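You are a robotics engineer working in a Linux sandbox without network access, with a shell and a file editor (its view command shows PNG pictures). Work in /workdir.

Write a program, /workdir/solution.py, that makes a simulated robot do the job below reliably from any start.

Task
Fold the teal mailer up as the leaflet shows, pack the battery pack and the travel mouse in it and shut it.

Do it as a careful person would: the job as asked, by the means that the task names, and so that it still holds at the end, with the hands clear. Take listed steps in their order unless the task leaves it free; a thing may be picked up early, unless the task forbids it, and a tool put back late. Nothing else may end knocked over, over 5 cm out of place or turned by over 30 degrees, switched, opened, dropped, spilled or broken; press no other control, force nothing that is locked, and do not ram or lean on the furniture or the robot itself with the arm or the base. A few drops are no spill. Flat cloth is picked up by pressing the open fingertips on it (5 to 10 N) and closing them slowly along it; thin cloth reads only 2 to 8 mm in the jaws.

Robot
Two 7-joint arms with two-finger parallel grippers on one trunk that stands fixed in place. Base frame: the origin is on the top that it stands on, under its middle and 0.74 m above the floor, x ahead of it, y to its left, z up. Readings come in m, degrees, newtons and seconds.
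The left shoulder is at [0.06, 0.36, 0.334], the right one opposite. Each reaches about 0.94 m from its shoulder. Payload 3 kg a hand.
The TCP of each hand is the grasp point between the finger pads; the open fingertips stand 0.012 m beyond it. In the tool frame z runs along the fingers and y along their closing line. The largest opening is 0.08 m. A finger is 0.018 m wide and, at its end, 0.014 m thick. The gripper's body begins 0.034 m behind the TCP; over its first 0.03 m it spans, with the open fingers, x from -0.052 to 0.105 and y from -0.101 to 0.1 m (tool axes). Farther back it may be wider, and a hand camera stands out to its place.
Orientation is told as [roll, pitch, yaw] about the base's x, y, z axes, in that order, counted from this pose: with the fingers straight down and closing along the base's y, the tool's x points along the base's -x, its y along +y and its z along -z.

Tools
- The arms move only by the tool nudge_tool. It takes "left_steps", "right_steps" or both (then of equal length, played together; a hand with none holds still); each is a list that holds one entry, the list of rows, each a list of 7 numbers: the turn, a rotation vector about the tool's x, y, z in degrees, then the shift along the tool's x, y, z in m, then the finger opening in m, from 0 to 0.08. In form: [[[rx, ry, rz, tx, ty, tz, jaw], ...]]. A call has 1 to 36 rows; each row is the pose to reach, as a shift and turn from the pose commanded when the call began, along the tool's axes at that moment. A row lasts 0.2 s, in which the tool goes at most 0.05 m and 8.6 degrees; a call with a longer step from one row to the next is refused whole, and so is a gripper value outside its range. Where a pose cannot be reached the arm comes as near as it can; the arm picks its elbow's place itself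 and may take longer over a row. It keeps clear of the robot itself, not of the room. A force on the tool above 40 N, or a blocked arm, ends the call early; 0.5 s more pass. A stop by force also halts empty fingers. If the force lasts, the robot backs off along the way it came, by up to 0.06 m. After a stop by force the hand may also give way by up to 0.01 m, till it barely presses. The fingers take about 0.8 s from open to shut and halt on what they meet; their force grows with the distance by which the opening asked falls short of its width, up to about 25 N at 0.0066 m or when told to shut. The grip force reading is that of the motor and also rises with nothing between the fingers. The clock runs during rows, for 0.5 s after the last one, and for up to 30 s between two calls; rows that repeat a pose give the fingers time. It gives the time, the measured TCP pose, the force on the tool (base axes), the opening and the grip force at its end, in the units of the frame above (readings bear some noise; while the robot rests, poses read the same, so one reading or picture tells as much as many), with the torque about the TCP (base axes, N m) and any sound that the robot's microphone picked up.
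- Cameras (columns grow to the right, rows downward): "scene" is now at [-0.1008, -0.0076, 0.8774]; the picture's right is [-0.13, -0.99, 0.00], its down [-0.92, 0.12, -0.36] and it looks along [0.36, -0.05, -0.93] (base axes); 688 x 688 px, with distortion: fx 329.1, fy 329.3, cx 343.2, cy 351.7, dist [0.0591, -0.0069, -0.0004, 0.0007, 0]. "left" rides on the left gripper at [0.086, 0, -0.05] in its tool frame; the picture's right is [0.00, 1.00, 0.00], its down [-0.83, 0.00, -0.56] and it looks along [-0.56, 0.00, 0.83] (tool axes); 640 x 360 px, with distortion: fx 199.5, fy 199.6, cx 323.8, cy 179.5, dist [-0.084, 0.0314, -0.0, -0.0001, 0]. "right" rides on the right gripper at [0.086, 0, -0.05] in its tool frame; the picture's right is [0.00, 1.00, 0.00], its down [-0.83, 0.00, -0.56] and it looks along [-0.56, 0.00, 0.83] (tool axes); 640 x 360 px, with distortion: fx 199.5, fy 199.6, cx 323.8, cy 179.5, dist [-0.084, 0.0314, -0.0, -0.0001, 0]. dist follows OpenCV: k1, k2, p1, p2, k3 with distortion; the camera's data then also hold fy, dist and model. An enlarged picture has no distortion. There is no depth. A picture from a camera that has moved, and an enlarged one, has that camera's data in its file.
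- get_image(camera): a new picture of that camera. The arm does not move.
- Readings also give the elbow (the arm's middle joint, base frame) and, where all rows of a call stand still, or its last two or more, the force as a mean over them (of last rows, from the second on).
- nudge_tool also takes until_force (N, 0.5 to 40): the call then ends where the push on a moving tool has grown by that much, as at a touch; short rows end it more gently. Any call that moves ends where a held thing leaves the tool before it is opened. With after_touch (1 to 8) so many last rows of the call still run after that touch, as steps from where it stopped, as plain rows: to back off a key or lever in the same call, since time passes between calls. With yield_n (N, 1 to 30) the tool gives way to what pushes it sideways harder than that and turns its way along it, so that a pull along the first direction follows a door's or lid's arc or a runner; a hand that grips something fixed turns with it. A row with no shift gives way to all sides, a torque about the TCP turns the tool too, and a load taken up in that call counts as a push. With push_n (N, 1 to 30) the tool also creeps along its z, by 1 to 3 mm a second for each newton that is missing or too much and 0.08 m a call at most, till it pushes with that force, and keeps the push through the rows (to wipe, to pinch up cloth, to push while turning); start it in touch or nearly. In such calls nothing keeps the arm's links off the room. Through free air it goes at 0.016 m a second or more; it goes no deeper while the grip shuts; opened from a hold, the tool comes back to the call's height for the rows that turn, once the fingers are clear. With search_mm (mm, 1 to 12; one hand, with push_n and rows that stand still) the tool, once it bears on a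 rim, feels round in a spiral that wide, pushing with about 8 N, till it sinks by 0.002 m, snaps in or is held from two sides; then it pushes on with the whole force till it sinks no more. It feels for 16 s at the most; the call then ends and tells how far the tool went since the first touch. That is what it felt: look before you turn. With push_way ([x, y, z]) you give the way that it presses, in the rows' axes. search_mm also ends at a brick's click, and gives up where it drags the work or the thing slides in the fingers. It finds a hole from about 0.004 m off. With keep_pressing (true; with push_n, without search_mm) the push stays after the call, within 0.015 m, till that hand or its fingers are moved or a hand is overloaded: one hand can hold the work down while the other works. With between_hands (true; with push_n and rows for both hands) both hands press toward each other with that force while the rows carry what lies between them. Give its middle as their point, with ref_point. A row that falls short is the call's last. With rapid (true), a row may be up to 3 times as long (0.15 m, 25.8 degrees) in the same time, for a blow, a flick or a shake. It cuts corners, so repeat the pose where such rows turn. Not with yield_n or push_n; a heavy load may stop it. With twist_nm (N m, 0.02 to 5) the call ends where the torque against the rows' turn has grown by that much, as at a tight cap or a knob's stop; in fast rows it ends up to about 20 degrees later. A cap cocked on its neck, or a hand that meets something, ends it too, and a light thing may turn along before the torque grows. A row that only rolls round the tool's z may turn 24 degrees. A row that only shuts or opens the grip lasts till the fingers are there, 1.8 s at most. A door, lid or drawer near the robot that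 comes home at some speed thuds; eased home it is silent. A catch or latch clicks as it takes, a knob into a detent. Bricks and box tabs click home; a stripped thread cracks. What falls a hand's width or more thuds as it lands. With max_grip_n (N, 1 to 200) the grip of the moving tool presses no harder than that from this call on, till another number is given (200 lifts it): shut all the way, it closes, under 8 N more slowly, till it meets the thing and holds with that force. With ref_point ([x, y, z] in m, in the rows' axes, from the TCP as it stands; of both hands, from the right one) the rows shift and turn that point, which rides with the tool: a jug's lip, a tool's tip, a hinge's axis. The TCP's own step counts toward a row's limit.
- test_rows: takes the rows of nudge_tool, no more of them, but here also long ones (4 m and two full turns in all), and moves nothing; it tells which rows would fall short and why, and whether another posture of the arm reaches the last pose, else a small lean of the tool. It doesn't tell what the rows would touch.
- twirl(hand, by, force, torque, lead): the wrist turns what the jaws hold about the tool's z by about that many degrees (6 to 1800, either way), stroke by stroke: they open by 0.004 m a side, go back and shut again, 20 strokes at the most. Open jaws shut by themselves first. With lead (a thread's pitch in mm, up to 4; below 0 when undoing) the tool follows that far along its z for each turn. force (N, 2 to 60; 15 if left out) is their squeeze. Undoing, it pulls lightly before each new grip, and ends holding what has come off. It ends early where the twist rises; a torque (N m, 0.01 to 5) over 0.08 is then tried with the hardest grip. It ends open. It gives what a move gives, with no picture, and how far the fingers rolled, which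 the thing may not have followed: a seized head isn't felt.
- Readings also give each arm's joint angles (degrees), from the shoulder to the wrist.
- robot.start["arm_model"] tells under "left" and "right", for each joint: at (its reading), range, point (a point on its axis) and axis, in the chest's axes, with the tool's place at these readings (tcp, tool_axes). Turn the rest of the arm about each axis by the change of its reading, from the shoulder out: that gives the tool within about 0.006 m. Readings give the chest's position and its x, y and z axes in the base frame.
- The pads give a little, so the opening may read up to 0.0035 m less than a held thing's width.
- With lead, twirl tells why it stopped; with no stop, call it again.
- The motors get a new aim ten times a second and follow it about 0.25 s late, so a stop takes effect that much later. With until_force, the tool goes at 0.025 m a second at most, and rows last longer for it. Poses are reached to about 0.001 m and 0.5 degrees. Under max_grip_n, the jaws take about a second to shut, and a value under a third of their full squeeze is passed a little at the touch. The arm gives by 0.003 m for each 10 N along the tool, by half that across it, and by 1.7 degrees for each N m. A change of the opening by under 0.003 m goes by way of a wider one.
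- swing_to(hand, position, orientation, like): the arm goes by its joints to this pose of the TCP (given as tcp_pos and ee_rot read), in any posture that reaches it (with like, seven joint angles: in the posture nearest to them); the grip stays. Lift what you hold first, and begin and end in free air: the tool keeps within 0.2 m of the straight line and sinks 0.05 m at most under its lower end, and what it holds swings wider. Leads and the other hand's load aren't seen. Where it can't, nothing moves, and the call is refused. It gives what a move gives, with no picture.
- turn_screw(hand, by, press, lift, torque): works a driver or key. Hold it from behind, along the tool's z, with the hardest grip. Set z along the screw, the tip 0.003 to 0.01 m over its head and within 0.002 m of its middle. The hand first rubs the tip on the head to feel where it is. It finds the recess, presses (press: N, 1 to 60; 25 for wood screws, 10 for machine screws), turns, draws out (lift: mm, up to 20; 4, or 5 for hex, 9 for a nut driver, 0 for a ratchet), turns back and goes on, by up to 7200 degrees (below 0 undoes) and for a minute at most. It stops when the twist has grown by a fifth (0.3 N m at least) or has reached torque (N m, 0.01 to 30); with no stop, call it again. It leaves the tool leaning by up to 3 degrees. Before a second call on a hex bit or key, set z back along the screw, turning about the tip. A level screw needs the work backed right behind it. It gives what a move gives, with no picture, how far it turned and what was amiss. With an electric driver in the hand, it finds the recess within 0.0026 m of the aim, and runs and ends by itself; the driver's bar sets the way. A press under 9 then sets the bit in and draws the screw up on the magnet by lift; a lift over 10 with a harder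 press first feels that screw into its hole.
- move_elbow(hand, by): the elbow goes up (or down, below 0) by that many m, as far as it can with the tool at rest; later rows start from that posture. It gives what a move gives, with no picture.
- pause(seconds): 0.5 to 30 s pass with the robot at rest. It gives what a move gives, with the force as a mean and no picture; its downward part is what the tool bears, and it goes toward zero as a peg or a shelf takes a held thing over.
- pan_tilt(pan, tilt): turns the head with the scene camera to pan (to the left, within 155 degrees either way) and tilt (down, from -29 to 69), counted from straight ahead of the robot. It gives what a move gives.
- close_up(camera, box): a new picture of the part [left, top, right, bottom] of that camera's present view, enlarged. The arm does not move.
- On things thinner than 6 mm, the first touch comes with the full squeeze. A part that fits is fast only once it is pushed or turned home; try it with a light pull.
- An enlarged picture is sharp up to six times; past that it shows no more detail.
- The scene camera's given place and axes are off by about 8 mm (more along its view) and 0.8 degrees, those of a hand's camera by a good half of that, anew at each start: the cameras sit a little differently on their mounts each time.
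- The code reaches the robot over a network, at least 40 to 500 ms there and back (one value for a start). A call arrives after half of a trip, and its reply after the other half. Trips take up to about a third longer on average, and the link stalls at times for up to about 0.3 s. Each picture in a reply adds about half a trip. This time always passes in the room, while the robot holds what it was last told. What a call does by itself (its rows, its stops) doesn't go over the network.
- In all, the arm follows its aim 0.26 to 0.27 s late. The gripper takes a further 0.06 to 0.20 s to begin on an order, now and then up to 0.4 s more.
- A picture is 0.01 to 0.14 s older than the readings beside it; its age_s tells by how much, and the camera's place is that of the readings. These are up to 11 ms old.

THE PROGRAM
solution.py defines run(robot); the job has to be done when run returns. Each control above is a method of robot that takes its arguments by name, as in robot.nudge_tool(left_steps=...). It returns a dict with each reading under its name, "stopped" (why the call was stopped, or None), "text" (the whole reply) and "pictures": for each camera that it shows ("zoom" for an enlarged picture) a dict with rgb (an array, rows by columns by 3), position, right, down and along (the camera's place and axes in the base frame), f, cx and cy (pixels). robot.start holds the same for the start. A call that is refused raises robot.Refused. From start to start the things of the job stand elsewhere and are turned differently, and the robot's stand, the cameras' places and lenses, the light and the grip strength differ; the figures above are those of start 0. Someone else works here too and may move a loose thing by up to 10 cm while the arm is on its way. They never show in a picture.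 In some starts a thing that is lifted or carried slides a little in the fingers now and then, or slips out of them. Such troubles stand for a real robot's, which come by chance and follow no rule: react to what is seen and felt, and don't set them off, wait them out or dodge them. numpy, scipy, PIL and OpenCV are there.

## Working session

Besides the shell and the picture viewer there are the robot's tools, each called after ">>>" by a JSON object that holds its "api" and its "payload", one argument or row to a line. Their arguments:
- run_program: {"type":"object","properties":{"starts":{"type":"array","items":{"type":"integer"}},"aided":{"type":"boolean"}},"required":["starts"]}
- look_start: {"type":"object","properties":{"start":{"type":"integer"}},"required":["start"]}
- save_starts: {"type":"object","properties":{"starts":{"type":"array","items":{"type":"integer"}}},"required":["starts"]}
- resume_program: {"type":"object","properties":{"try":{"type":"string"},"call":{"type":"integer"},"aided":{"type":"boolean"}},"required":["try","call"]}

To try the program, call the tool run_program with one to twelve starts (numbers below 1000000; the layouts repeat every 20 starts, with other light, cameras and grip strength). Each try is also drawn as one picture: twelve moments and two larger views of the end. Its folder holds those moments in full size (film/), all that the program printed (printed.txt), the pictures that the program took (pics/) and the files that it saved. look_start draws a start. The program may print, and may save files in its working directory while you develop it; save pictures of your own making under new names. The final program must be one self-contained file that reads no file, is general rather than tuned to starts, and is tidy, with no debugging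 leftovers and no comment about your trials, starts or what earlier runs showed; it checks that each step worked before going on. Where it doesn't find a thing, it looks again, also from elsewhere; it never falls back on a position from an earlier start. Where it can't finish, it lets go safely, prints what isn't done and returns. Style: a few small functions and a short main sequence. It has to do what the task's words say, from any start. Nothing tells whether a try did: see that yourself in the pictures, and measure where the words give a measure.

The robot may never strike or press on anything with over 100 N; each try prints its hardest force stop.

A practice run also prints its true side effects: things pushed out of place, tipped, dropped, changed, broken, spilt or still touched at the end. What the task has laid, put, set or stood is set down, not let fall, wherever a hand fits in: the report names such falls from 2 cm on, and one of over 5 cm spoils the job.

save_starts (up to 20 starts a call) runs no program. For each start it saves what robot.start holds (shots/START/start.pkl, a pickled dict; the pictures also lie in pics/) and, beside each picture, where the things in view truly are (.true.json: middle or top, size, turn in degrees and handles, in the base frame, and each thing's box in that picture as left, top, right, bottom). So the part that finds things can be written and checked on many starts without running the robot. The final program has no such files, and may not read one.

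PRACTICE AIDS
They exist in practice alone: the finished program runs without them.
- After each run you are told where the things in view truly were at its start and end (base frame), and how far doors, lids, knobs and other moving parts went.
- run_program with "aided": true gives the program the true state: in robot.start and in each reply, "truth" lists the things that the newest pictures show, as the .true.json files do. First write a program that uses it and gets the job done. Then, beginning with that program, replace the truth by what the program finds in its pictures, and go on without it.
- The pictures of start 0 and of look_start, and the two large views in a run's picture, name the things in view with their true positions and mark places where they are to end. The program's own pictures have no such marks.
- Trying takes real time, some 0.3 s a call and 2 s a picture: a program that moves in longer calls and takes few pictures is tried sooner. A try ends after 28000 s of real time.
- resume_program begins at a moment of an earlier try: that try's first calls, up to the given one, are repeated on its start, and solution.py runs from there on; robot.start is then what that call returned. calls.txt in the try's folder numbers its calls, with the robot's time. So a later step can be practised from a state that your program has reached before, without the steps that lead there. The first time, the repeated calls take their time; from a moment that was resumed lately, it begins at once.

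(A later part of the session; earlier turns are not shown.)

```bash
cd /workdir && cat dev/head.py dev/base.py && ls runs | tail -15
```

```text
"""Fold the teal mailer, pack the battery pack and the travel mouse in it, and shut it."""
import re
from collections import namedtuple

import cv2
import numpy as np
from scipy.optimize import least_squares, minimize
from scipy.spatial.transform import Rotation

X, Y, Z = np.eye(3)
MM = 0.001

# The robot, in m.
HANDS = ("left", "right")
SHOULDER = {"left": np.array([0.06, 0.36, 0.334]), "right": np.array([0.06, -0.36, 0.334])}
NEAREST = 0.325              # a wrist any closer to its own base than this is cramped
MAST_ROOM = 0.11, 0.135      # how wide a forearm keeps of the mast at the origin: on its own side, and across
BASE_ROOM = 0.122            # how wide a hand keeps of the other arm's axis
FINGERS_DOWN = np.diag([-1.0, 1.0, -1.0])
TIP = 12.3 * MM              # fingertips beyond the TCP
HALF_WIDE = 9 * MM           # half a finger's width
FINGER = 14 * MM             # a finger's thickness
TOE = (-HALF_WIDE, 0, TIP)   # the edge of the shut fingertips that faces away from the camera
WIDE_OPEN = 0.08
GIVE = np.array([0.15, 0.15, 0.3]) * MM    # how far the arm gives per newton, in tool axes
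HOVER = 0.10
PIVOT = np.array([0.37, -0.04, 0.0])       # where the blank is turned round
SWEEP = 0.285                              # and the room that this takes

# The mailer, in mm: x along its length, y towards the lid, from the middle of its floor.
CARD = 3.0
HALF_DEEP, WALL = 54.0, 58.3
EAR_CREASE, EAR = 87.5, 50.3
SIDE_CREASE, OUTER, WALL_TOP, INNER = 90.7, 59.3, 6.5, 57.8
RIM = OUTER + CARD           # height of the finished side walls
HINGE = 60.2                 # height of the lid's crease once the back wall is up
LID, LID_END = 105.0, 217.0  # the lid's depth; the way from the back wall's crease to the tuck's end
WING_CREASE = 80.0

# What is to be packed, in mm: its size, how high over the table it is gripped, and its place along the mailer.
Kind = namedtuple("Kind", "name length width height low place")
BATTERY, MOUSE = Kind("battery pack", 54, 32, 16, 6.5, 33), Kind("travel mouse", 87, 52, 26, 9, -22)
Grasp = namedtuple("Grasp", "hand pose width lean")

# The pictures.
TEAL = 0.08                  # card is at least this much more cyan than red, for its brightness
MOUNT_ERROR = np.array([0.008, 0.008, 0.008, 0.005, 0.005, 0.005])
CELL = 0.004
TABLE_GRID = np.moveaxis(np.mgrid[-0.06:0.66:CELL, -0.66:0.66:CELL, 0:1][..., 0], 0, 2)
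BENCH = np.s_[40:115, 70:290]              # the cells of that grid in front of the robot
Edges = namedtuple("Edges", "view owner marks across level weight")
Colours = namedtuple("Colours", "wood foreign orange pale")


class Trouble(Exception):
    """A step did not work out."""


def tries(failure, count=3):
    """Counts the tries of a step; the loop is left on success, and running out of them is a Trouble."""
    yield from range(count)
    raise Trouble(failure)


def sin(deg):
    return np.sin(np.radians(deg))


def cos(deg):
    return np.cos(np.radians(deg))


def unit(v):
    return np.asarray(v, float) / np.linalg.norm(v)


def unit_rows(a):
    return a / np.maximum(np.linalg.norm(a, axis=1, keepdims=True), 1e-9)


def distance(a, b):
    return np.linalg.norm((a - b)[:2])


def turn(axis, deg):
    return Rotation.from_rotvec(unit(axis) * np.radians(deg)).as_matrix()


def heading(v):
    return np.degrees(np.arctan2(v[1], v[0]))


def wrap(deg, middle=0.0):
    return (deg - middle + 180) % 360 - 180 + middle


def other(hand):
    return "left" if hand == "right" else "right"


def side_of(hand):
    return 1 if hand == "left" else -1


def nearer_hand(point):
    return "left" if point[1] > 0 else "right"


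def axes(wrist, camera):
    """Tool axes with the wrist that way from the fingers and the camera on that side."""
    z = -unit(wrist)
    x = unit(camera - z * (z @ camera))
    return np.column_stack([x, np.cross(z, x), z])


def leaning(R, *leans):
    """Tool axes R tipped, in turn, towards each level direction by its angle."""
    for way, deg in leans:
        R = turn(np.cross(Z, way), deg) @ R
    return R


def placed(point, R, spot=(0, 0, TIP)):
    """The tool pose that puts a spot of the hand (tool axes) at a point."""
    return point - R @ np.asarray(spot, float), R


def standing(point, R, jaw=0.0):
    """The tool pose with the fingertips over a point and their lowest corner at its height."""
    rise = abs(R[2, 0]) * HALF_WIDE + abs(R[2, 1]) * (jaw / 2 + FINGER)
    return placed(point + Z * rise, R)


def shifted(pose, by):
    return (pose[0] + by, *pose[1:])


def wrist_roll(hand, point, camera):
    """The last joint's angle for an upright hand at a point with its camera on that side."""
    return wrap(side_of(hand) * (heading(-camera) - heading(point - SHOULDER[hand])), -45)


def past_mast(start, end):
    """How near a straight line comes to the robot's mast."""
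    return np.linalg.norm(np.linspace(start, end, 25)[:, :2], axis=1).min()


class Frame:
    """A place on the table with a heading; points in it are given in mm."""

    def __init__(self, origin, yaw):
        self.origin = np.array([origin[0], origin[1], 0.0])
        self.yaw = yaw
        self.R = turn(Z, yaw)
        self.x, self.y = self.R[:, 0], self.R[:, 1]

    def at(self, x, y, z=0.0):
        return self.origin + self.R @ np.array([x, y, z]) * MM

    def local(self, point):
        return (point - self.origin) @ self.R / MM

    def side(self, hand):
        """Which way along x that hand's arm lies."""
        return np.sign(self.x[1]) * side_of(hand)


class Rig:
    """The robot, moved by poses in the base frame: (position, axes) or (position, axes, jaw)."""

    def __init__(self, robot):
        self.robot = robot
        self.now = robot.start
        self.told = {}
        self.jaw = {h: float(np.clip(self.gap(h), 0, WIDE_OPEN)) for h in HANDS}
        self.settle(*HANDS)

    def pose(self, hand):
        R = Rotation.from_euler("xyz", self.now[hand + "_ee_rot"], degrees=True).as_matrix()
        return np.array(self.now[hand + "_tcp_pos"]), R @ FINGERS_DOWN

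    def force(self, hand):
        return np.array(self.now[hand + "_contact_force"])

    def gap(self, hand):
        return self.now[hand + "_finger_gap"]

    def holds(self, hand, thickness):
        """Whether the jaws have shut on something about that many mm thick; it reads thicker if it sits askew."""
        return self.jaw[hand] == 0 and -min(6.0, 0.6 * thickness) < self.gap(hand) / MM - thickness < 8

    def bears_down(self, hand):
        return self.force(hand)[2] > 4

    def settle(self, *hands):
        for hand in hands:
            self.told[hand] = self.pose(hand)

    def aim(self, hand):
        """The commanded pose; after a push it is worked out from how far the arm has given."""
        p, R = self.pose(hand)
        return self.told.get(hand) or (p - R @ (GIVE * (R.T @ self.force(hand))), R)

    def rows(self, hand, way, step, spin):
        (p, R), jaw, rows = self.aim(hand), self.jaw[hand], []
        for pose in way:
            q, Q = pose[:2]
            jaw = pose[2] if len(pose) > 2 else jaw
            twist = Rotation.from_matrix(R.T @ Q).as_rotvec()
            need = max(np.linalg.norm(q - p) / step, np.degrees(np.linalg.norm(twist)) / spin)
            count = max(1, int(np.ceil(need - 1e-6)))
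            for part in np.arange(1, count + 1) / count:
                rows.append((p + (q - p) * part, R @ Rotation.from_rotvec(twist * part).as_matrix(), jaw))
            p, R = q, Q
        return rows

    def move(self, ways, step=0.03, spin=8.0, push_way=None, carrying=False, **options):
        """Lead each hand through its poses; tells whether they got through without a stop."""
        paths = {hand: self.rows(hand, way, step, spin) for hand, way in ways.items()}
        length, first, load = max(map(len, paths.values())), 0, sum(map(self.gap, ways))
        while first < length:
            call, ends = dict(options), {}
            for hand, path in paths.items():
                p, R = self.aim(hand)
                part = [path[min(i, len(path) - 1)] for i in range(first, min(first + 36, length))]
                call[hand + "_steps"] = [[[*Rotation.from_matrix(R.T @ Q).as_rotvec(degrees=True).tolist(),
                                           *(R.T @ (q - p)).tolist(), float(jaw)] for q, Q, jaw in part]]
                ends[hand] = part[-1]
                if push_way is not None:
                    call["push_way"] = (R.T @ push_way).tolist()
            self.now = self.robot.nudge_tool(**call)
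            for hand, (q, Q, self.jaw[hand]) in ends.items():
                if "push_n" in options:
                    self.told.pop(hand, None)
                elif hand in self.told:
                    self.told[hand] = q, Q
                elif np.linalg.norm(self.force(hand)) < 2.5:
                    self.settle(hand)
            first += 36
            if self.now["stopped"] or "out of reach" in self.now["text"]:
                self.settle(*self.told)
                # What only slides in the jaws is reported as lost too; then the move goes on.
                slid = re.search(r"row (\d+).*left the tool", self.now["stopped"] or "")
                if not slid or carrying and sum(map(self.gap, ways)) < 0.6 * load:
                    return False
                first += max(1, int(slid[1]) - 2) - 36
        return True

    def go(self, hand, *way, **options):
        return self.move({hand: way}, **options)

    def grip(self, hand, jaw, **options):
        return self.go(hand, (*self.aim(hand), jaw), **options)

    def push(self, hand, way, newtons, seconds=1.4, **options):
        return self.go(hand, *[self.aim(hand)] * round(seconds / 0.2), push_way=way, push_n=newtons, **options)

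    def wait(self, seconds):
        self.now = self.robot.pause(seconds=seconds)

    def posture(self, hand, p, R):
        """Joint angles for a pose with the elbow as nearly straight up as the joints' ranges allow."""
        arm = self.robot.start["arm_model"][hand]
        chest, (low, high) = np.array(self.robot.start["chest position"]), np.array(arm["range"]).T
        low[2], high[2] = -72, 69
        bearing = heading(p - SHOULDER[hand]) * side_of(hand)
        wish, weight = np.array([-bearing, 20, 0, 150, 0, 20, 0]), np.array([3, 1, 3, 0, 1, 1, 0]) / 100

        def miss(q):
            tcp, tool = np.array(arm["tcp"]), np.array(arm["tool_axes"]).T
            turns = Rotation.from_rotvec(np.array(arm["axis"]) * (q - arm["at"])[:, None], degrees=True).as_matrix()
            for point, T in zip(arm["point"][::-1], turns[::-1]):
                tcp, tool = point + T @ (tcp - point), T @ tool
            return np.r_[(chest + tcp - p) * 200, (tool - R).ravel() * 40, (q - wish) * weight]

        guesses = [wish + [0, 0, 0, 0, wrist, 0, wrap(wrist_roll(hand, p, R[:, 0]) - wrist, -45)] for wrist in (0, 80, -80)]
        fits = [least_squares(miss, np.clip(q, low + 9, high - 9), bounds=(low + 8, high - 5), max_nfev=50) for q in guesses]
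        return min(fits, key=lambda fit: fit.cost).x

    def swing(self, hand, pose):
        """Take a hand through free air; if the direct way is refused, by way of its stand-by place."""
        try:
            self.swing_straight(hand, pose)
        except self.robot.Refused:
            self.stand_by(hand)
            self.swing_straight(hand, pose)

    def swing_straight(self, hand, pose):
        p, R = pose[:2]
        rpy, like = Rotation.from_matrix(R @ FINGERS_DOWN).as_euler("xyz", degrees=True), self.posture(hand, p, R)
        for _ in range(2):
            self.now = self.robot.swing_to(hand=hand, position=p.tolist(), orientation=rpy.tolist(), like=like.tolist())
            self.settle(hand)
            if self.now["stopped"]:
                self.settle(*self.told)
            elif np.abs(self.now[hand + "_joint angles"] - like).max() < 45:
                return
        if self.now["stopped"]:
            raise Trouble(f"the {hand} arm met something on its way")

    def stand_by(self, *hands):
        """Put hands out of the way, their cameras on the table."""
        for hand in hands:
            pose = np.array([0.42, 0.34 * side_of(hand), 0.24]), axes(Z, turn(Z, 45 * side_of(hand)) @ X)
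            if np.linalg.norm(self.pose(hand)[0] - pose[0]) > 0.005:
                self.swing_straight(hand, pose)
081_start77
082_start72
083_start72
084_start40
084_start45
084_start58
084_start72
084_start82
084_start83
084_start86
084_start87
084_start88
084_start93
084_start95
084_start97
```

```bash
cd /workdir && sed -n 1,380p dev/steps.py
```

```text
def work_place(table, hand=None):
    """Where the mailer is worked on: the end for that hand turned forward, the flat lid over the edge or short of it."""
    side = side_of(hand) if hand else 0
    if hand and not table.free_edge:
        return Frame((table.edge - 0.28, -0.02 * side), -90 - 35 * side)
    return Frame((min(table.edge - 0.072, 0.38 if hand else 0.40), 0.065 * side), -90 - 35 * side)


def landing(pose):
    """The way straight down to just above a pose, slowing as it gets near."""
    return [shifted(pose, Z * height * MM) for height in (70, 48, 33, 23, 16, 11, 7, 4)]


def raised(hand, pose, by):
    """A pose higher up, moved away from the arm's base as far as the elbow needs it."""
    away = (pose[0] - pose[1][:, 2] * 0.21 - SHOULDER[hand]) * (1, 1, 0)
    return shifted(pose, Z * by + unit(away) * max(0.0, NEAREST + 0.015 - np.linalg.norm(away)))


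def bring(rig, hand, pose, start=np.zeros(3)):
    """Take a hand from wherever it is to just above a pose, coming in from the side if asked."""
    rig.swing(hand, raised(hand, shifted(pose, start), HOVER))
    rig.go(hand, *landing(pose))


def withdraw(rig, *hands, height=0.16):
    rig.move({h: [shifted(rig.pose(h), Z * 0.02), raised(h, rig.pose(h), max(0.02, height - rig.pose(h)[0][2]))]
              for h in hands})


def hold_down(rig, hand, newtons=25, draw=np.zeros(3)):
    """Bear down on what is just below, draw it aside if asked, and stay pressing."""
    rig.push(hand, -Z, 8, 1.2)
    rig.go(hand, *[shifted(rig.aim(hand), draw * min(1, row / 4)) for row in range(7)],
           push_way=-Z, push_n=newtons, keep_pressing=True)


def on_flap(crease, out, angle, reach):
    """The point of a flap's outer face that far from its crease, with the flap raised by that angle."""
    along, outward = out * cos(angle) + Z * sin(angle), out * sin(angle) - Z * cos(angle)
    return crease + (Z * CARD / 2 + along * reach + outward * CARD / 2) * MM


class Flap:
    """A short flap that lies flat, and where the shut fingertips go, by its angle, to fold it."""

    def __init__(self, crease, out, length, aside, camera=1, lean=12):
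        self.crease, self.out, self.length, self.aside, self.lean = crease, out, length, aside, lean
        self.upright, self.toe = axes(Z, camera * out), (-camera * HALF_WIDE, 0, TIP)

    def at_edge(self, at, gap=0.0):
        R = leaning(self.upright, (self.aside, np.interp(at, [4, 9], [0, 16])), (self.out, np.interp(at, [8, 20], [0, self.lean])))
        return (*placed(on_flap(self.crease, self.out, at, self.length + gap), R, self.toe), 0.0)

    def under(self, at, lowest=4.6, aside=8, lean=None):
        lean = self.lean if lean is None else lean
        R = leaning(self.upright, (self.aside, np.interp(at, [20, 50], [0, aside])), (self.out, lean))
        edge = on_flap(self.crease, self.out, at, self.length)
        overlap = min(np.interp(at, [25, 50], [7, 11]), edge[2] / MM - lowest) * MM
        toe = edge - (Z * cos(lean) + self.out * sin(lean)) * overlap
        if at >= 90 - lean:
            toe = on_flap(self.crease, self.out, at, self.length - 11)
        return (*placed(toe, R, self.toe), 0.0)


def lever_up(rig, hand, flap, first, last, lowest):
    """Feel for a flap's edge with the side of the fingers, and raise it from one angle to another."""
    start = flap.under(first, lowest, aside=0)
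    rig.go(hand, shifted(start, flap.out * 0.008), shifted(start, flap.out * 0.003), step=0.003)
    rig.push(hand, -flap.out, 5, 1.6)
    trace('push', rig, hand)
    slip = rig.aim(hand)[0] - start[0]
    way = [shifted(flap.under(at, lowest, aside=0), slip) for at in range(first + 2, last + 2, 2)]
    rig.go(hand, *way, push_way=-flap.out, push_n=5)
    trace('levered', rig, hand); peek(rig, hand)
    return slip


def lift_overhang(rig, hand, flap):
    """Raise a flap whose edge sticks out beyond the table."""
    rig.go(hand, *landing(shifted(flap.under(0), flap.out * 0.008)))
    lever_up(rig, hand, flap, 0, 20, -7)


def lift_from_table(rig, hand, flap, newtons):
    """Raise a flap's edge by friction till its crease takes a set, then get the fingertips under it."""
    height = 1.6 * MM
    rig.go(hand, *landing(flap.at_edge(0, 12)))
    rig.go(hand, shifted(flap.at_edge(0, 12), Z * height), shifted(flap.at_edge(0, 8), Z * height), step=0.0015)
    height += 1.1 * MM + TIP - rig.pose(hand)[0][2]
    trace('near', rig, hand)
    rig.go(hand, shifted(flap.at_edge(0, 3), Z * height), step=0.001)
    rig.push(hand, -flap.out, newtons)
    trace('push', rig, hand)
    slip = rig.aim(hand)[0] - flap.at_edge(0)[0]
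    angles = (0, 1, 2, 3, *np.arange(4, 9.5, 0.5), 10.5, 12, 14, 16, 18, *range(20, 45, 3))
    rig.go(hand, *[shifted(flap.at_edge(at, -min(at / 15, 0.6)), slip) for at in angles], push_way=-flap.out, push_n=newtons)
    trace('lifted', rig, hand); peek(rig, hand)
    rig.go(hand, shifted(rig.pose(hand), flap.out * 0.022), shifted(flap.under(16), (flap.out + Z) * 0.008), step=0.008)
    flap.crease = flap.crease + flap.out * (lever_up(rig, hand, flap, 16, 32, 4.6) @ flap.out)


def drag(rig, box, by):
    """Slide the flat blank along by pressing trailing fingers on it; it follows most of the way."""
    spot = max((box.at(0, y, CARD) for y in (45, 165)), key=lambda point: min(point[0], 0.16))
    hand = other(nearer_hand(spot))
    bring(rig, hand, (*standing(spot, leaning(axes(Z, -X), (X, 30))), WIDE_OPEN))
    rig.push(hand, -Z, 6, 1.2)
    rig.go(hand, shifted(rig.aim(hand), by), step=0.003, push_way=-Z, push_n=10)
    trace('dragged', rig, hand)
    withdraw(rig, hand)
    rig.stand_by(hand)


def raise_front_wall(rig, box, hand):
    """Grip the front wall where it sticks out beyond the table and bend it up; tells whether it is held."""
    def grasp(at):
        return by_front_wall(box.side(hand), at)(box)

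    below = (*shifted(grasp(37), -Z * 0.021), 0.036)
    rig.swing(hand, shifted(below, Z * HOVER - box.y * 0.02))
    rig.go(hand, shifted(below, Z * 0.04 - box.y * 0.036), shifted(below, -box.y * 0.036), step=0.016)
    rig.go(hand, below, grasp(37), step=0.008)
    rig.grip(hand, 0.0)
    trace('grip', rig, hand); peek(rig, hand)
    if rig.gap(hand) > 0.0045:     # weak jaws can only shut once the crease has been worked to and fro
        rig.go(hand, *[grasp(at) for at in (*range(41, 78, 4), *range(73, 36, -4))])
        trace('worked', rig, hand); peek(rig, hand)
    if rig.holds(hand, CARD):
        rig.go(hand, *[grasp(at) for at in (*np.linspace(41, 118, 18), *np.linspace(112, 90, 5))])
    trace('upright', rig, hand); peek(rig, hand)
    return rig.holds(hand, CARD)


def lift_front_wall(rig, box, hand):
    """Bend the front wall up on the table, far enough to be gripped, while the other hand holds the floor down."""
    holder, s = other(hand), box.side(hand)
    flap = Flap(box.at(-32 * s, -HALF_DEEP), -box.y, WALL, -s * box.x, camera=-1, lean=3)
    press_floor(rig, box, holder, 78, 28, WIDE_OPEN, lean=24)
    rig.swing(hand, shifted(flap.at_edge(0, 12), Z * HOVER))
    lift_from_table(rig, hand, flap, 12)
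    way = [flap.under(at, aside=0, lean=np.interp(at, [55, 105], [3, 18])) for at in np.linspace(38, 112, 14)]
    rig.go(hand, *way)
    trace('folded', rig, hand); peek(rig, holder)
    rig.go(hand, *way[-3:0:-2])
    withdraw(rig, holder, hand)
    rig.stand_by(holder, hand)


def crease_front_wall(rig, box, hand):
    """Fold the front wall far over and keep it there, so that it springs back to upright."""
    flap = Flap(box.at(32 * box.side(hand), -HALF_DEEP), -box.y, WALL, box.x)
    way = [flap.under(at, aside=0, lean=np.interp(at, [60, 140], [-12, 14])) for at in np.linspace(45, 151, 19)]
    before = shifted(way[0], flap.out * 0.012)
    rig.swing(hand, raised(hand, before, HOVER))
    rig.go(hand, *landing(before)[:4], before, *way)
    trace('folded', rig, hand); peek(rig, hand)
    rig.wait(25)
    rig.go(hand, *way[-3:2:-2], raised(hand, way[4], 0.07))


def take(rig, hand, pose, outside=np.zeros(3)):
    """Grip a wall from above, coming down that far to the side to which it leans; tells whether it is held."""
    above = shifted(pose, outside)
    rig.swing(hand, raised(hand, above, HOVER))
    if rig.go(hand, (*shifted(above, Z * 0.05), 0.075), above, (*pose, 0.06), step=0.016):
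        rig.grip(hand, 0.0)
    trace('grip', rig, hand)
    return rig.holds(hand, CARD)


def carry(rig, hand, grasp, box, goal):
    """Take the mailer, gripped by a wall, to a goal; far round it goes clockwise, clear of the robot's mast."""
    spin = (box.yaw - goal.yaw) % 360
    if 80 < spin < 280:
        stops = [Frame(PIVOT, box.yaw - a) for a in np.linspace(0, spin, 30)]
    else:
        stops = [Frame(box.origin + (goal.origin - box.origin) * part, box.yaw - wrap(spin) * part) for part in (0.25, 0.5, 0.75)]
    lift = 0.012 + np.clip(rig.pose(hand)[0][2] - grasp(box)[0][2], 0, 0.02)
    rig.go(hand, *[shifted(grasp(place), Z * lift) for place in (box, *stops, goal)], step=0.015, carrying=True)
    p, R = rig.aim(hand)
    rig.go(hand, (np.r_[p[:2], grasp(goal)[0][2]], R), step=0.003, until_force=12)
    trace('down', rig, hand)


def by_front_wall(camera, at=90, aside=25, reach=40.5):
    """A grip on the front wall, raised by that angle, with the camera towards that end."""
    def grasp(box):
        along = Z * sin(at) - box.y * cos(at)
        return box.at(aside * camera, -HALF_DEEP - 2 * sin(at), CARD / 2) + along * reach * MM, axes(along, camera * box.x)
    return grasp


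def let_go(rig, hand):
    rig.grip(hand, 0.07)
    withdraw(rig, hand)


def fold_front_ear(rig, box, hand):
    """Sweep the standing ear round with the fingertips low down, so that the wall doesn't tip."""
    s = box.side(hand)

    def toe(at, z=16):
        along, outward = s * box.x * cos(at) + box.y * sin(at), s * box.x * sin(at) - box.y * cos(at)
        R = leaning(axes(Z, outward), (outward, np.interp(at, [20, 100], [-3, 12])))
        point = box.at(s * EAR_CREASE, -HALF_DEEP - 1.5, z + 2) + (along * 34 + outward * CARD / 2) * MM
        return (*placed(point, R, TOE), 0.0)

    before = -box.y * 0.028
    rig.swing(hand, shifted(toe(0, 120), before))
    rig.go(hand, shifted(toe(0, 40), before), step=0.016)
    rig.go(hand, shifted(toe(0), before), *[toe(at) for at in np.linspace(0, 165, 29)], step=0.008)
    trace('peg', rig, hand)
    peek(rig, hand)
    rig.go(hand, *[toe(at) for at in np.linspace(155, 75, 11)], toe(75, 90))


def fold_back_ear(rig, box, hand, overhanging):
    s = box.side(hand)
    flap = Flap(box.at(EAR_CREASE * s, 76), s * box.x, EAR, box.y)
    above = shifted(flap.under(0), flap.out * 0.008 + Z * 0.09)
    if distance(rig.pose(hand)[0], above[0]) > 0.2:
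        rig.swing(hand, above)
    rig.go(hand, above)
    if overhanging:
        lift_overhang(rig, hand, flap)
    else:
        lift_from_table(rig, hand, flap, 8)
    way = [flap.under(at) for at in np.linspace(32, 162, 20)]
    rig.go(hand, *way)
    peek(rig, hand)
    rig.go(hand, *way[-3:6:-2])


def crease_back_wall(rig, box, hand):
    """Turn the back wall up once by its folded ear, so that the lid stays clear of the table."""
    def grasp(at):
        point = box.at(EAR_CREASE * box.side(hand), HALF_DEEP, CARD / 2) + turn(box.x, at) @ (box.y * 40 + Z * 43) * MM
        return point, leaning(axes(Z, -box.y), (box.y, 40 - 0.68 * at))

    if take(rig, hand, grasp(0)):
        rig.go(hand, *[grasp(at) for at in np.linspace(4, 70, 17)])
        trace('back', rig, hand); peek(rig, other(hand))
        rig.go(hand, *[grasp(at) for at in np.linspace(64, 34, 7)])
    let_go(rig, hand)


def scoop_path(box, hand):
    """Where the open hand goes, by the angle of the back wall, with the tuck's edge on its farther pad."""
    s = box.side(hand)
    upright = axes(Z, s * box.x)
    far = np.sign(upright[:, 1] @ box.y)

    def pose(at, jaw=0.07, aside=0.0):
        R = leaning(upright, (s * box.x, aside), (box.y, np.interp(at, [0, 2.1, 7.4, 51.6, 90], [20, 24, 30, 30, 0])))
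        depth = np.interp(at, [7.5, 10, 20, 60, 90], [7, 8, 9, 12, 24])
        point = on_flap(box.at(-15 * s, HALF_DEEP), box.y, at, LID_END) + Z * 1.2 * MM
        return (*placed(point, R, (0, far * jaw / 2, TIP - depth * MM)), jaw)
    return pose


def crease_side_flap(rig, box, hand):
    """While the other hand holds the mailer by a wall, get under the long side flap and bend it up once."""
    holder, s = other(hand), box.side(hand)
    out, length = s * box.x, OUTER + WALL_TOP + INNER

    def toe(at):
        R = leaning(axes(Z, -out), (out, np.interp(at, [50, 95], [45, 35])))
        return (*placed(on_flap(box.at(s * SIDE_CREASE, -6), out, at, length - 12), R, (HALF_WIDE, 0, TIP)), 0.0)

    held, before = rig.aim(holder), shifted(toe(8), out * 0.035)
    rig.swing(hand, shifted(before, Z * HOVER))
    rig.go(hand, *landing(before)[:5], before)
    rig.go(holder, shifted(held, Z * 0.04), step=0.012)
    rig.go(hand, toe(8), step=0.01)
    peek(rig, hand)
    if not rig.go(holder, shifted(held, Z * 0.004), held, step=0.006, until_force=20):
        rig.grip(holder, 0.03)     # the wall has slid down in the jaws, which take it afresh
        rig.go(holder, held, step=0.006)
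        rig.grip(holder, 0.0)
    rig.push(holder, -Z, 10, keep_pressing=True)
    peek(rig, hand)
    rig.go(hand, *[toe(at) for at in np.linspace(10, 91, 21)])
    trace('up', rig, hand); peek(rig, hand)
    rig.go(hand, *[toe(at) for at in np.linspace(85, 35, 7)], shifted(toe(35), out * 0.03), shifted(toe(35), out * 0.03 + Z * 0.09))
    peek(rig, hand)


def press_floor(rig, box, hand, x, y, jaw, lean=0):
    """Hold the blank down with open fingers, the hand leaning towards the lid if asked."""
    bring(rig, hand, (*standing(box.at(x * box.side(hand), y, CARD), leaning(axes(Z, box.y), (box.y, lean))), jaw))
    hold_down(rig, hand)


def on_top(box, hand, x, y, z, camera, forward, outward):
    """The pose that stands one finger on an upright edge, the rest of the hand well out of the way."""
    s = box.side(hand)
    R = leaning(axes(Z, camera * box.y), (-box.y, forward), (s * box.x, outward))
    inner = -np.sign(R[:, 1] @ box.x * s)
    return (*placed(box.at(s * x, y, z), R, (-camera * HALF_WIDE, inner * (WIDE_OPEN + FINGER) / 2, TIP)), WIDE_OPEN)


def raise_lid(rig, box, hand, lying):
    """Scoop the lid up by its far edge, from the angle at which it lies, and grip it; tells whether it is held."""
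    path, start = scoop_path(box, hand), 0 if lying < 8 else lying - 5
    bring(rig, hand, shifted(path(start), box.y * 0.008))
    rig.go(hand, shifted(path(start), box.y * 0.008), step=0.003)
    if start == 0:
        rig.push(hand, -box.y, 5, 2.4)
        slip = rig.aim(hand)[0] - path(0)[0]
        rig.go(hand, *[shifted(path(at), slip) for at in np.linspace(0.5, 7.4, 12)], push_way=-box.y, push_n=5)
        trace('lifted', rig, hand)
    rig.go(hand, *[path(at) for at in np.linspace(max(start, 10.4), 95, 28)])
    rig.go(hand, *[path(95, 0.07 - 0.062 * part, 35 * part) for part in np.linspace(0.1, 1, 10)])
    rig.grip(hand, 0.0)
    trace('lid', rig, hand); peek(rig, other(hand))
    return rig.holds(hand, CARD)


def pin_back_wall(rig, box, hand):
    """Hand the raised back wall over to the other hand, which stands on its ear, and bend the lid out of the way."""
    holder = other(hand)
    rest = on_top(box, holder, EAR_CREASE - 2, 33, 58, 1, 15, 12)
    rig.go(holder, shifted(rest, Z * 0.016 - box.y * 0.015), shifted(rest, Z * 0.008), shifted(rest, Z * 0.004), step=0.012)
    hold_down(rig, holder, 14, box.side(hand) * box.x * 0.005)
    rig.grip(hand, 0.07)
    rig.push(holder, -Z, 20, 1.0, keep_pressing=True)
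    trace('ear3', rig, holder); peek(rig, holder)
    held = rig.aim(hand)
    rig.go(hand, shifted(held, box.y * 0.035), shifted(held, box.y * 0.11 - Z * 0.012), shifted(held, box.y * 0.05), step=0.012)
    withdraw(rig, hand, height=0.27)
    ease_back_wall(rig, box, holder, 5)


def roll_side_wall(rig, box, hand):
    s = box.side(hand)
    out, y, R = s * box.x, -10, axes(Z, -box.y)
    length = OUTER + WALL_TOP + INNER
    inward = -np.sign(R[:, 1] @ out)

    def inner_finger(point, jaw, across, lean=0.0):
        return (*placed(point, leaning(R, (out, lean)), (0, inward * (jaw / 2 + across), TIP)), jaw)

    def rising(at):
        return inner_finger(on_flap(box.at(s * SIDE_CREASE, y), out, at, length - 14), 0.0, FINGER, np.interp(at, [40, 75], [20, 0]))

    def rolling(at):
        top = box.at(s * np.interp(at, [0, 90], [SIDE_CREASE, SIDE_CREASE - WALL_TOP]), y, OUTER)
        point = on_flap(top, out, 90 + at, np.interp(at, [0, 90, 130], [51, 50, 42]))
        if at <= 90:
            return inner_finger(point, np.interp(at, [40, 90], [0, 0.06]), np.interp(at, [70, 90], [FINGER, 5 * MM]))
        outer_pad = np.interp(at, [90, 105, 120, 135], [104, 98, 94, 92])
        return inner_finger(point, (outer_pad - s * box.local(point)[0]) * MM, 0)

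    start = shifted(rising(22), out * 0.03)
    rig.swing(hand, shifted(start, Z * HOVER))
    rig.go(hand, shifted(start, Z * 0.06), start, step=0.016)
    rig.go(hand, *[rising(at) for at in np.linspace(22, 90, 18)], step=0.01)
    trace('90', rig, hand); peek(rig, hand)
    rig.go(hand, *[rolling(at) for at in np.linspace(5, 90, 18)])
    trace('over', rig, hand); peek(rig, hand)
    if not rig.go(hand, *[rolling(at) for at in np.linspace(95, 145, 11)]):
        rig.go(hand, rolling(145))
    trace('145', rig, hand); peek(rig, hand)


def by_side_wall(hand, y=-10, z=42):
    return lambda box: (box.at(box.side(hand) * EAR_CREASE, y, z), axes(Z, -box.y))


def pinch_side_wall(rig, box, hand, holder):
    """Pinch the double wall together; rocking the hand outward draws the inner wall's tabs up over the floor."""
    out = box.side(hand) * box.x
    middle, upright = by_side_wall(hand, z=35)(box)

    def pinch(jaw, lean):
        R = leaning(upright, (out, lean))
        return (*placed(middle + out * 0.005, R, (0, np.sign(R[:, 1] @ out) * max(jaw, 0.011) / 2, 0)), jaw)
```

```bash
cd /workdir && sed -n 380,700p dev/steps.py
```

```text
        return (*placed(middle + out * 0.005, R, (0, np.sign(R[:, 1] @ out) * max(jaw, 0.011) / 2, 0)), jaw)

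    for attempt in tries("an inner wall did not come down against its outer wall", 8):
        lean = 9 + 3 * (attempt % 3)
        for way in ([pinch(0.028, 0)] * 3, [pinch(0.02, -2), *[pinch(0.0, -2)] * 5, *[pinch(0.0, lean)] * 2]):
            if not rig.go(hand, *way, step=0.003, spin=2.5):
                rig.go(hand, *way[-2:])
            trace('jaw', rig, hand); peek(rig, hand)
            if holder and not rig.bears_down(holder):     # off its ear, the finger would only bend that
                leave_back_ear(rig, box, holder)
                holder = None
        rig.go(hand, *[pinch(0.0, 0)] * 3, spin=3)
        trace('sq', rig, hand); peek(rig, hand)
        if rig.gap(hand) < 0.0115:
            return


def ease_back_wall(rig, box, holder, by):
    """Let the back wall out a little, so that the side wall's top passes inside it."""
    rig.go(holder, *[shifted(rig.aim(holder), box.y * by * MM * min(1, row / 4)) for row in range(8)],
           push_way=-Z, push_n=11, keep_pressing=True)
    trace('eased', rig, holder); peek(rig, holder)


def seat_tabs(rig, box, hand, holder=None):
    """Press on the double wall's top with the palm and slacken the pinch, till the tabs click home."""
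    p, R = rig.aim(hand)
    rig.go(hand, (p, R, 0.013), (p, R), (p - Z * 0.004, R), step=0.002)
    for slack in (0.0075, 0.0085, 0.0075, 0.009):
        rig.push(hand, -Z, 3, 2.4)
        rig.grip(hand, 0.0)
        trace('palm', rig, hand); peek(rig, hand)
        for jaw in (slack, 0.0125):
            rig.go(hand, *[(*rig.aim(hand), jaw)] * 12, push_way=-Z, push_n=25)
            trace('seat', rig, hand); peek(rig, hand)
        if rig.pose(hand)[0][2] < 0.0287:
            return
        if holder and rig.bears_down(holder):
            rig.push(hand, -Z, 2, 1.0)
            ease_back_wall(rig, box, holder, 2)
    raise Trouble("the tabs of an inner wall did not go into their slots")


def hold_wall_top(rig, box, hand):
    """Go from gripping the finished wall to bearing down on it with one finger."""
    rest = on_top(box, hand, EAR_CREASE, -15, OUTER + CARD, -1, 3, 6)
    rig.go(hand, (*rig.pose(hand), 0.03), (*shifted(rig.pose(hand), Z * 0.055), 0.05), step=0.012)
    rig.go(hand, shifted(rest, Z * 0.02), shifted(rest, Z * 0.01), shifted(rest, Z * 0.005), step=0.012)
    hold_down(rig, hand, 16)
    trace('top', rig, hand); peek(rig, hand)


def rise(rig, hand, aside):
    """Lift a hand off the mailer, set it upright and take it above the lid without hooking a wing."""
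    p, R = rig.pose(hand)
    upright = axes(Z, R[:, 0])
    rig.go(hand, (p + Z * 0.018, R), (p + Z * 0.05 + aside, R), (p + Z * 0.11 + aside, upright),
           (p * (1, 1, 0) + Z * 0.26 + aside, upright), step=0.02)


def leave_back_ear(rig, box, hand):
    rise(rig, hand, box.side(hand) * box.x * 0.025 - box.y * 0.02)
    rig.stand_by(hand)


def hand_room(pose, post):
    """How near the corners of a hand's body and its camera come to an upright axis."""
    corners = pose[0] + np.array([[0, 0.1, -0.07], [0, -0.1, -0.07], [0.1, 0, -0.06]]) @ pose[1].T
    return min(distance(corner, post) for corner in corners)


def least_lean(hand, item, kind, camera):
    """The most upright grasp pose with the camera on that side for which the robot leaves room, and its lean."""
    mast_room = MAST_ROOM[hand != nearer_hand(item.origin)]
    for lean in (0, *range(16, 42, 4)):
        pose = placed(item.at(0, 0, kind.low + 3 * sin(lean)), leaning(axes(Z, camera), (-camera, lean)))
        wrist = item.origin - camera * 0.21 * sin(lean)
        if (distance(wrist, SHOULDER[hand]) > NEAREST - 0.03 * (lean > 0) and past_mast(SHOULDER[hand], wrist) > mast_room
                and hand_room(pose, SHOULDER[other(hand)]) > BASE_ROOM):
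            return pose, lean
    return None, None


def item_grasps(item, kind):
    """The grasps on an item, handiest first; close to a base or to the mast an arm has to lean the hand."""
    found = []
    for hand in HANDS:
        for quarter in range(0, 4, 2 if kind.length > 70 else 1):
            camera = turn(Z, 90 * quarter) @ item.x
            (pose, lean), roll = least_lean(hand, item, kind, camera), wrist_roll(hand, item.origin, camera)
            if pose and -170 < roll < 100 and distance(item.origin, SHOULDER[hand]) < 0.64:
                crowding = max(0.0, 0.15 - hand_room(pose, np.zeros(3)))
                cost = lean + abs(roll) / 6 + 5 * (quarter % 2) + 600 * crowding + 60 * (hand != nearer_hand(item.origin))
                found.append((cost, Grasp(hand, pose, kind.length if quarter % 2 else kind.width, lean)))
    return [grasp for _, grasp in sorted(found, key=lambda entry: entry[0])]


def leave_item(rig, hand):
    """Open up and go; the swing keeps the elbow in, which a long straight rise near the base would not."""
    rig.grip(hand, WIDE_OPEN)
    rig.go(hand, shifted(rig.aim(hand), -rig.aim(hand)[1][:, 2] * 0.045))
    rig.stand_by(hand)


def way_round(hand, start, goal):
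    """An item's way round that arm's base: the places that it passes, and how it is turned at each."""
    base = SHOULDER[hand] * (1, 1, 0)
    further = unit(start - base) * distance(goal, base) - (start - base)
    for part in np.linspace(0, 1, 9):
        R = turn(Z, part * wrap(heading(goal - base) - heading(start - base)))
        yield base + R @ (start - base + further * part ** 0.7), R


def free_spot(hand, kind, table, start, near, keep_off, neighbours, radii=(NEAREST + 0.008,)):
    """A place round that arm's base for an item: near a point, at given distances from others, not past its neighbours."""
    base = SHOULDER[hand] * (1, 1, 0)

    def merit(spot):
        way = list(way_round(hand, start, spot))[3:]
        on_table = 3 * (table.margin(spot) - kind.length * MM / 2 - 0.008)
        room = min(0.012, on_table, *(distance(spot, p) - gap for p, gap in keep_off),
                   *(distance(place, p) - 0.1 for place, _ in way for p in neighbours))
        return room - 0.02 * distance(spot, near) + 0.2 * distance(spot, base)

    return max((base + turn(Z, side_of(hand) * bearing) @ X * radius
                for bearing in range(-40, 3 if hand == "left" else 27, 2) for radius in radii), key=merit)


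def set_down(rig, grasp):
    """Lower the hand to the height at which it took an item, and leave that there."""
    p, R = rig.aim(grasp.hand)
    if rig.holds(grasp.hand, grasp.width):
        rig.go(grasp.hand, (np.r_[p[:2], grasp.pose[0][2] + 0.5 * MM], R), step=0.004, until_force=12)
    trace('shifted', rig, grasp.hand)
    leave_item(rig, grasp.hand)


def shift_item(rig, item, grasp, goal):
    """Move an item low over the table, round the arm's base, to a handier place."""
    held_at = grasp.pose[0] - item.origin + Z * 0.014
    way = [(place + R @ held_at, R @ grasp.pose[1]) for place, R in way_round(grasp.hand, item.origin, goal)]
    rig.go(grasp.hand, *way, step=0.02, carrying=True)
    set_down(rig, grasp)


def lay_in(rig, box, grasp, kind):
    """Set the item that is held by its long sides down in the mailer; if it doesn't go in, on the table again."""
    hand, out = grasp.hand, box.side(grasp.hand) * box.x
    inside = placed(box.at(kind.place, 2, CARD + 9 + kind.low), axes(Z, -box.y))
    beside = placed(box.at(0, -20, 34 + kind.low) + out * 0.215, inside[1])
    over = shifted(inside, Z * 0.06)
    way = [shifted(grasp.pose, Z * 0.034), beside, shifted(beside, Z * 0.038), shifted(over, -box.y * 0.02), over]
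    rig.go(hand, *way, step=0.02, carrying=True)
    if not rig.holds(hand, kind.width):
        return leave_item(rig, hand)
    peek(rig, hand)
    rig.go(hand, shifted(inside, Z * 0.01), inside, step=0.008, until_force=10)
    trace('in', rig, hand)
    if rig.pose(hand)[0][2] > inside[0][2] + 0.008 and rig.holds(hand, kind.width):
        rig.go(hand, *way[::-1], step=0.02)
        return set_down(rig, grasp)
    rig.grip(hand, kind.width * MM + 0.005)
    rig.go(hand, shifted(inside, Z * 0.07), shifted(inside, Z * 0.08 - box.y * 0.03),
           shifted(inside, Z * 0.08 + out * 0.17 - box.y * 0.02), step=0.016)
    rig.stand_by(hand)


def out_from_under_lid(box, hand):
    """The way from a grip on the finished front wall to where the hand is clear of the lid."""
    p, R = by_front_wall(box.side(hand), aside=42, reach=47)(box)
    back = leaning(R, (-box.y, 15))
    return [(p, R, WIDE_OPEN)] + [(p + (Z * up - box.y * away) * MM, back, WIDE_OPEN) for away, up in ((22, 4), (30, 45), (35, 110))]


def crease_tuck(rig, box, hand, lid, tuck):
    """Grip the tuck's corner from the side, at the angles at which it stands, and twist it forward about its crease."""
    s = box.side(hand)
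    hinge = box.at(48 * s, HALF_DEEP + 5, HINGE)

    def holding(lid, tuck, jaw=0.0, away=0.0):
        up = turn(box.x, lid + tuck) @ Z
        wrist = s * box.x * sin(50) + up * cos(50)
        point = hinge + (turn(box.x, lid) @ Z * LID + up * 24 + wrist * away) * MM
        return (*placed(point, axes(wrist, up)), jaw)

    rig.swing(hand, holding(lid, tuck, away=110))
    rig.go(hand, *[holding(lid, tuck, WIDE_OPEN, away) for away in (100, 50, 0)], step=0.014)
    rig.grip(hand, 0.0)
    trace('tuck', rig, hand); peek(rig, hand)
    # The lid is leant back meanwhile, so that the tuck passes behind the other hand.
    way = [holding(np.interp(at, [20, 75], [-8, -22]), at) for at in np.linspace(tuck, 104, 22)]
    rig.go(hand, *way, step=0.012)
    trace('twisted', rig, hand); peek(rig, hand)
    rig.go(hand, *way[-2:-11:-2], holding(-7, 57), step=0.008)
    rig.grip(hand, 0.03)
    rig.go(hand, holding(-7, 57, 0.03, 40), shifted(holding(-7, 57, 0.03, 50), (s * box.x + Z) * 0.04), step=0.016)
    peek(rig, hand)


def fold_wing(rig, box, hand):
    """Push the wing round with one finger, then pinch it against the lid with the other behind."""
    s = box.side(hand)
    out = s * box.x
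    R = axes(out * sin(62) + Z * cos(62), Z)
    front = -np.sign(R[:, 1] @ box.y)

    def pushing(at):
        reach, flex = np.interp(at, [0, 70, 100, 170], [34, 42, 34, 27]), np.interp(at, [0, 30, 60, 100], [0, 7, 7, 0])
        x = WING_CREASE + reach * cos(at) + CARD / 2 * sin(at)
        y = HALF_DEEP - reach * sin(at) + CARD / 2 * cos(at) - flex
        pad = y + np.interp(at, [80, 100], [FINGER / MM, 0])
        jaw = max(0.0, np.interp(at, [100, 135], [62, HALF_DEEP + CARD / 2]) - pad) * MM
        return (*placed(box.at(s * x, pad, 128), R, (HALF_WIDE, front * jaw / 2, TIP)), jaw)

    start = shifted(pushing(0), box.y * 0.028)
    rig.swing(hand, shifted(start, out * 0.09 + Z * 0.03))
    rig.go(hand, (*shifted(start, out * 0.07 + Z * 0.02), 0.0), start, step=0.016)
    rig.go(hand, *[pushing(at) for at in np.linspace(0, 90, 16)], step=0.01)
    trace('wing90', rig, hand); peek(rig, hand)
    if not rig.go(hand, *[pushing(at) for at in np.linspace(94, 165, 19)], *[pushing(165)] * 3):
        rig.go(hand, *[pushing(165)] * 4)
    trace('wing170', rig, hand); peek(rig, hand)
    rig.wait(6)
    rig.go(hand, *[pushing(at) for at in np.linspace(156, 98, 7)], shifted(pushing(98), out * 0.1), step=0.016)
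    peek(rig, hand)


class Lid:
    """Where an open hand goes to work the lid, by the lid's angle from upright and the tuck's from the lid."""

    def __init__(self, box, hand):
        self.box, self.hinge = box, box.at(-15 * box.side(hand), HALF_DEEP + 1, HINGE)
        self.upright = axes(Z, box.side(hand) * box.x)

    def on_card(self, start, angle, reach):
        return start + turn(self.box.x, angle) @ (Z * reach + self.box.y * CARD / 2) * MM

    def touching(self, point, rearward, lean, jaw):
        R = leaning(self.upright, (-self.box.y, lean))
        return (*placed(point, R, (0, np.sign(R[:, 1] @ self.box.y) * rearward, TIP)), jaw)

    def tipping(self, lid):
        return self.touching(self.on_card(self.hinge, lid, 92), WIDE_OPEN / 2, -18, WIDE_OPEN)

    def straddling(self, lid, tuck, reach=35):
        on_tuck = self.on_card(self.hinge + turn(self.box.x, lid) @ Z * LID * MM, lid + tuck, reach)
        span = self.on_card(self.hinge, lid, 57) - on_tuck
        jaw = np.linalg.norm(span)
        return self.touching(on_tuck, -jaw / 2, np.degrees(np.arcsin(span[2] / jaw)), jaw)

    def pressing(self, lid):
        return self.touching(self.on_card(self.hinge, lid, 57), 0.036, np.interp(lid, [66, 90], [14, -6]), 0.072)

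    def lifting(self, at):
        return self.touching(self.on_card(self.hinge, at, 126), FINGER, 22, 0.0)


def hold_from_side(rig, box, hand):
    """Bear down on a side wall with the hand nearly level, clear of the lid."""
    out = box.side(hand) * box.x
    rest = (*placed(box.at(0, -12, RIM) + out * 88.5 * MM, axes(out * sin(75) + Z * cos(75), Z), TOE), 0.0)
    rig.swing(hand, shifted(rest, out * 0.08 + Z * 0.04))
    rig.go(hand, shifted(rest, out * 0.04 + Z * 0.015), shifted(rest, Z * 0.01), shifted(rest, Z * 0.004), step=0.01)
    hold_down(rig, hand, 18)
    trace('hold', rig, hand)


def tuck_in(rig, lid, hand, standing):
    """Tip the lid forward with one finger, fold the tuck with the other; tells whether it went behind the front wall."""
    holder = other(hand)
    tipping = [lid.tipping(at) for at in np.linspace(standing - 13, 48, 18)]
    folding = [lid.straddling(48 + (tuck - 58) / 17, tuck) for tuck in np.linspace(58, 109, 18)]
    rig.swing(hand, shifted(tipping[0], Z * HOVER))
    rig.go(hand, tipping[0], step=0.012)
    peek(rig, holder)
    for way in (tipping, folding):
        if not rig.go(hand, *way, step=0.007):
            hold_down(rig, holder, 18)
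            rig.go(hand, *way[9:], step=0.007)
        trace('48' if way is tipping else '113', rig, hand); peek(rig, holder)
    for fold in (109, 116, 123):
        if not rig.bears_down(holder):
            hold_down(rig, holder, 18)
        if fold > 109:
            rig.go(hand, lid.straddling(51, fold - 7)[:2], *[lid.straddling(51, fold)] * 3, step=0.004)
            trace('113', rig, hand); peek(rig, holder)
        way = [lid.straddling(at, np.interp(at, [67, 76], [fold, 100]), np.interp(at, [52, 67, 76], [35, 31, 22]))[:2]
               for at in np.linspace(52, 76, 16)]
        if rig.go(hand, *way, until_force=11):
            trace('76', rig, hand); peek(rig, holder)
            return rig.go(hand, *[lid.pressing(at) for at in (76, 76, 76, 78, 80)], step=0.004)
    return False


def shut_lid(rig, box, hand, standing):
    """Bring the lid down from the angle at which it stands, and keep it pressed till its creases have set."""
    lid, holder = Lid(box, hand), other(hand)
    inside = tuck_in(rig, lid, hand, standing)
    trace('80', rig, hand); peek(rig, holder)
    rig.go(holder, *[shifted(rig.pose(holder), by) for by in (Z * 0.006, Z * 0.02 + box.side(holder) * box.x * 0.07)], step=0.01)
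    if inside:
        rig.go(hand, *[lid.pressing(at) for at in np.linspace(82, 88, 4)])
        hold_down(rig, hand, 14, -box.y * 0.004)
        trace('90', rig, hand); peek(rig, holder)
        rig.wait(20)
    rig.go(hand, (*shifted(rig.pose(hand), Z * 0.03), 0.072), step=0.004)
    peek(rig, holder)
    withdraw(rig, hand, height=0.2)


def reopen_lid(rig, box, hand):
    """Get the fingertips under a tuck that has stayed outside, and push the lid back till it stays upright."""
    way = [Lid(box, hand).lifting(at) for at in np.linspace(80, 0, 21)]
    before, after = shifted(way[0], -box.y * 0.035), shifted(way[-1], -box.y * 0.1)
    rig.swing(hand, shifted(before, Z * HOVER))
    rig.go(hand, before, *way, step=0.012)
    trace('reopened', rig, hand); peek(rig, other(hand))
    rig.go(hand, after, shifted(after, Z * 0.06), step=0.016)
    rig.stand_by(hand)
```

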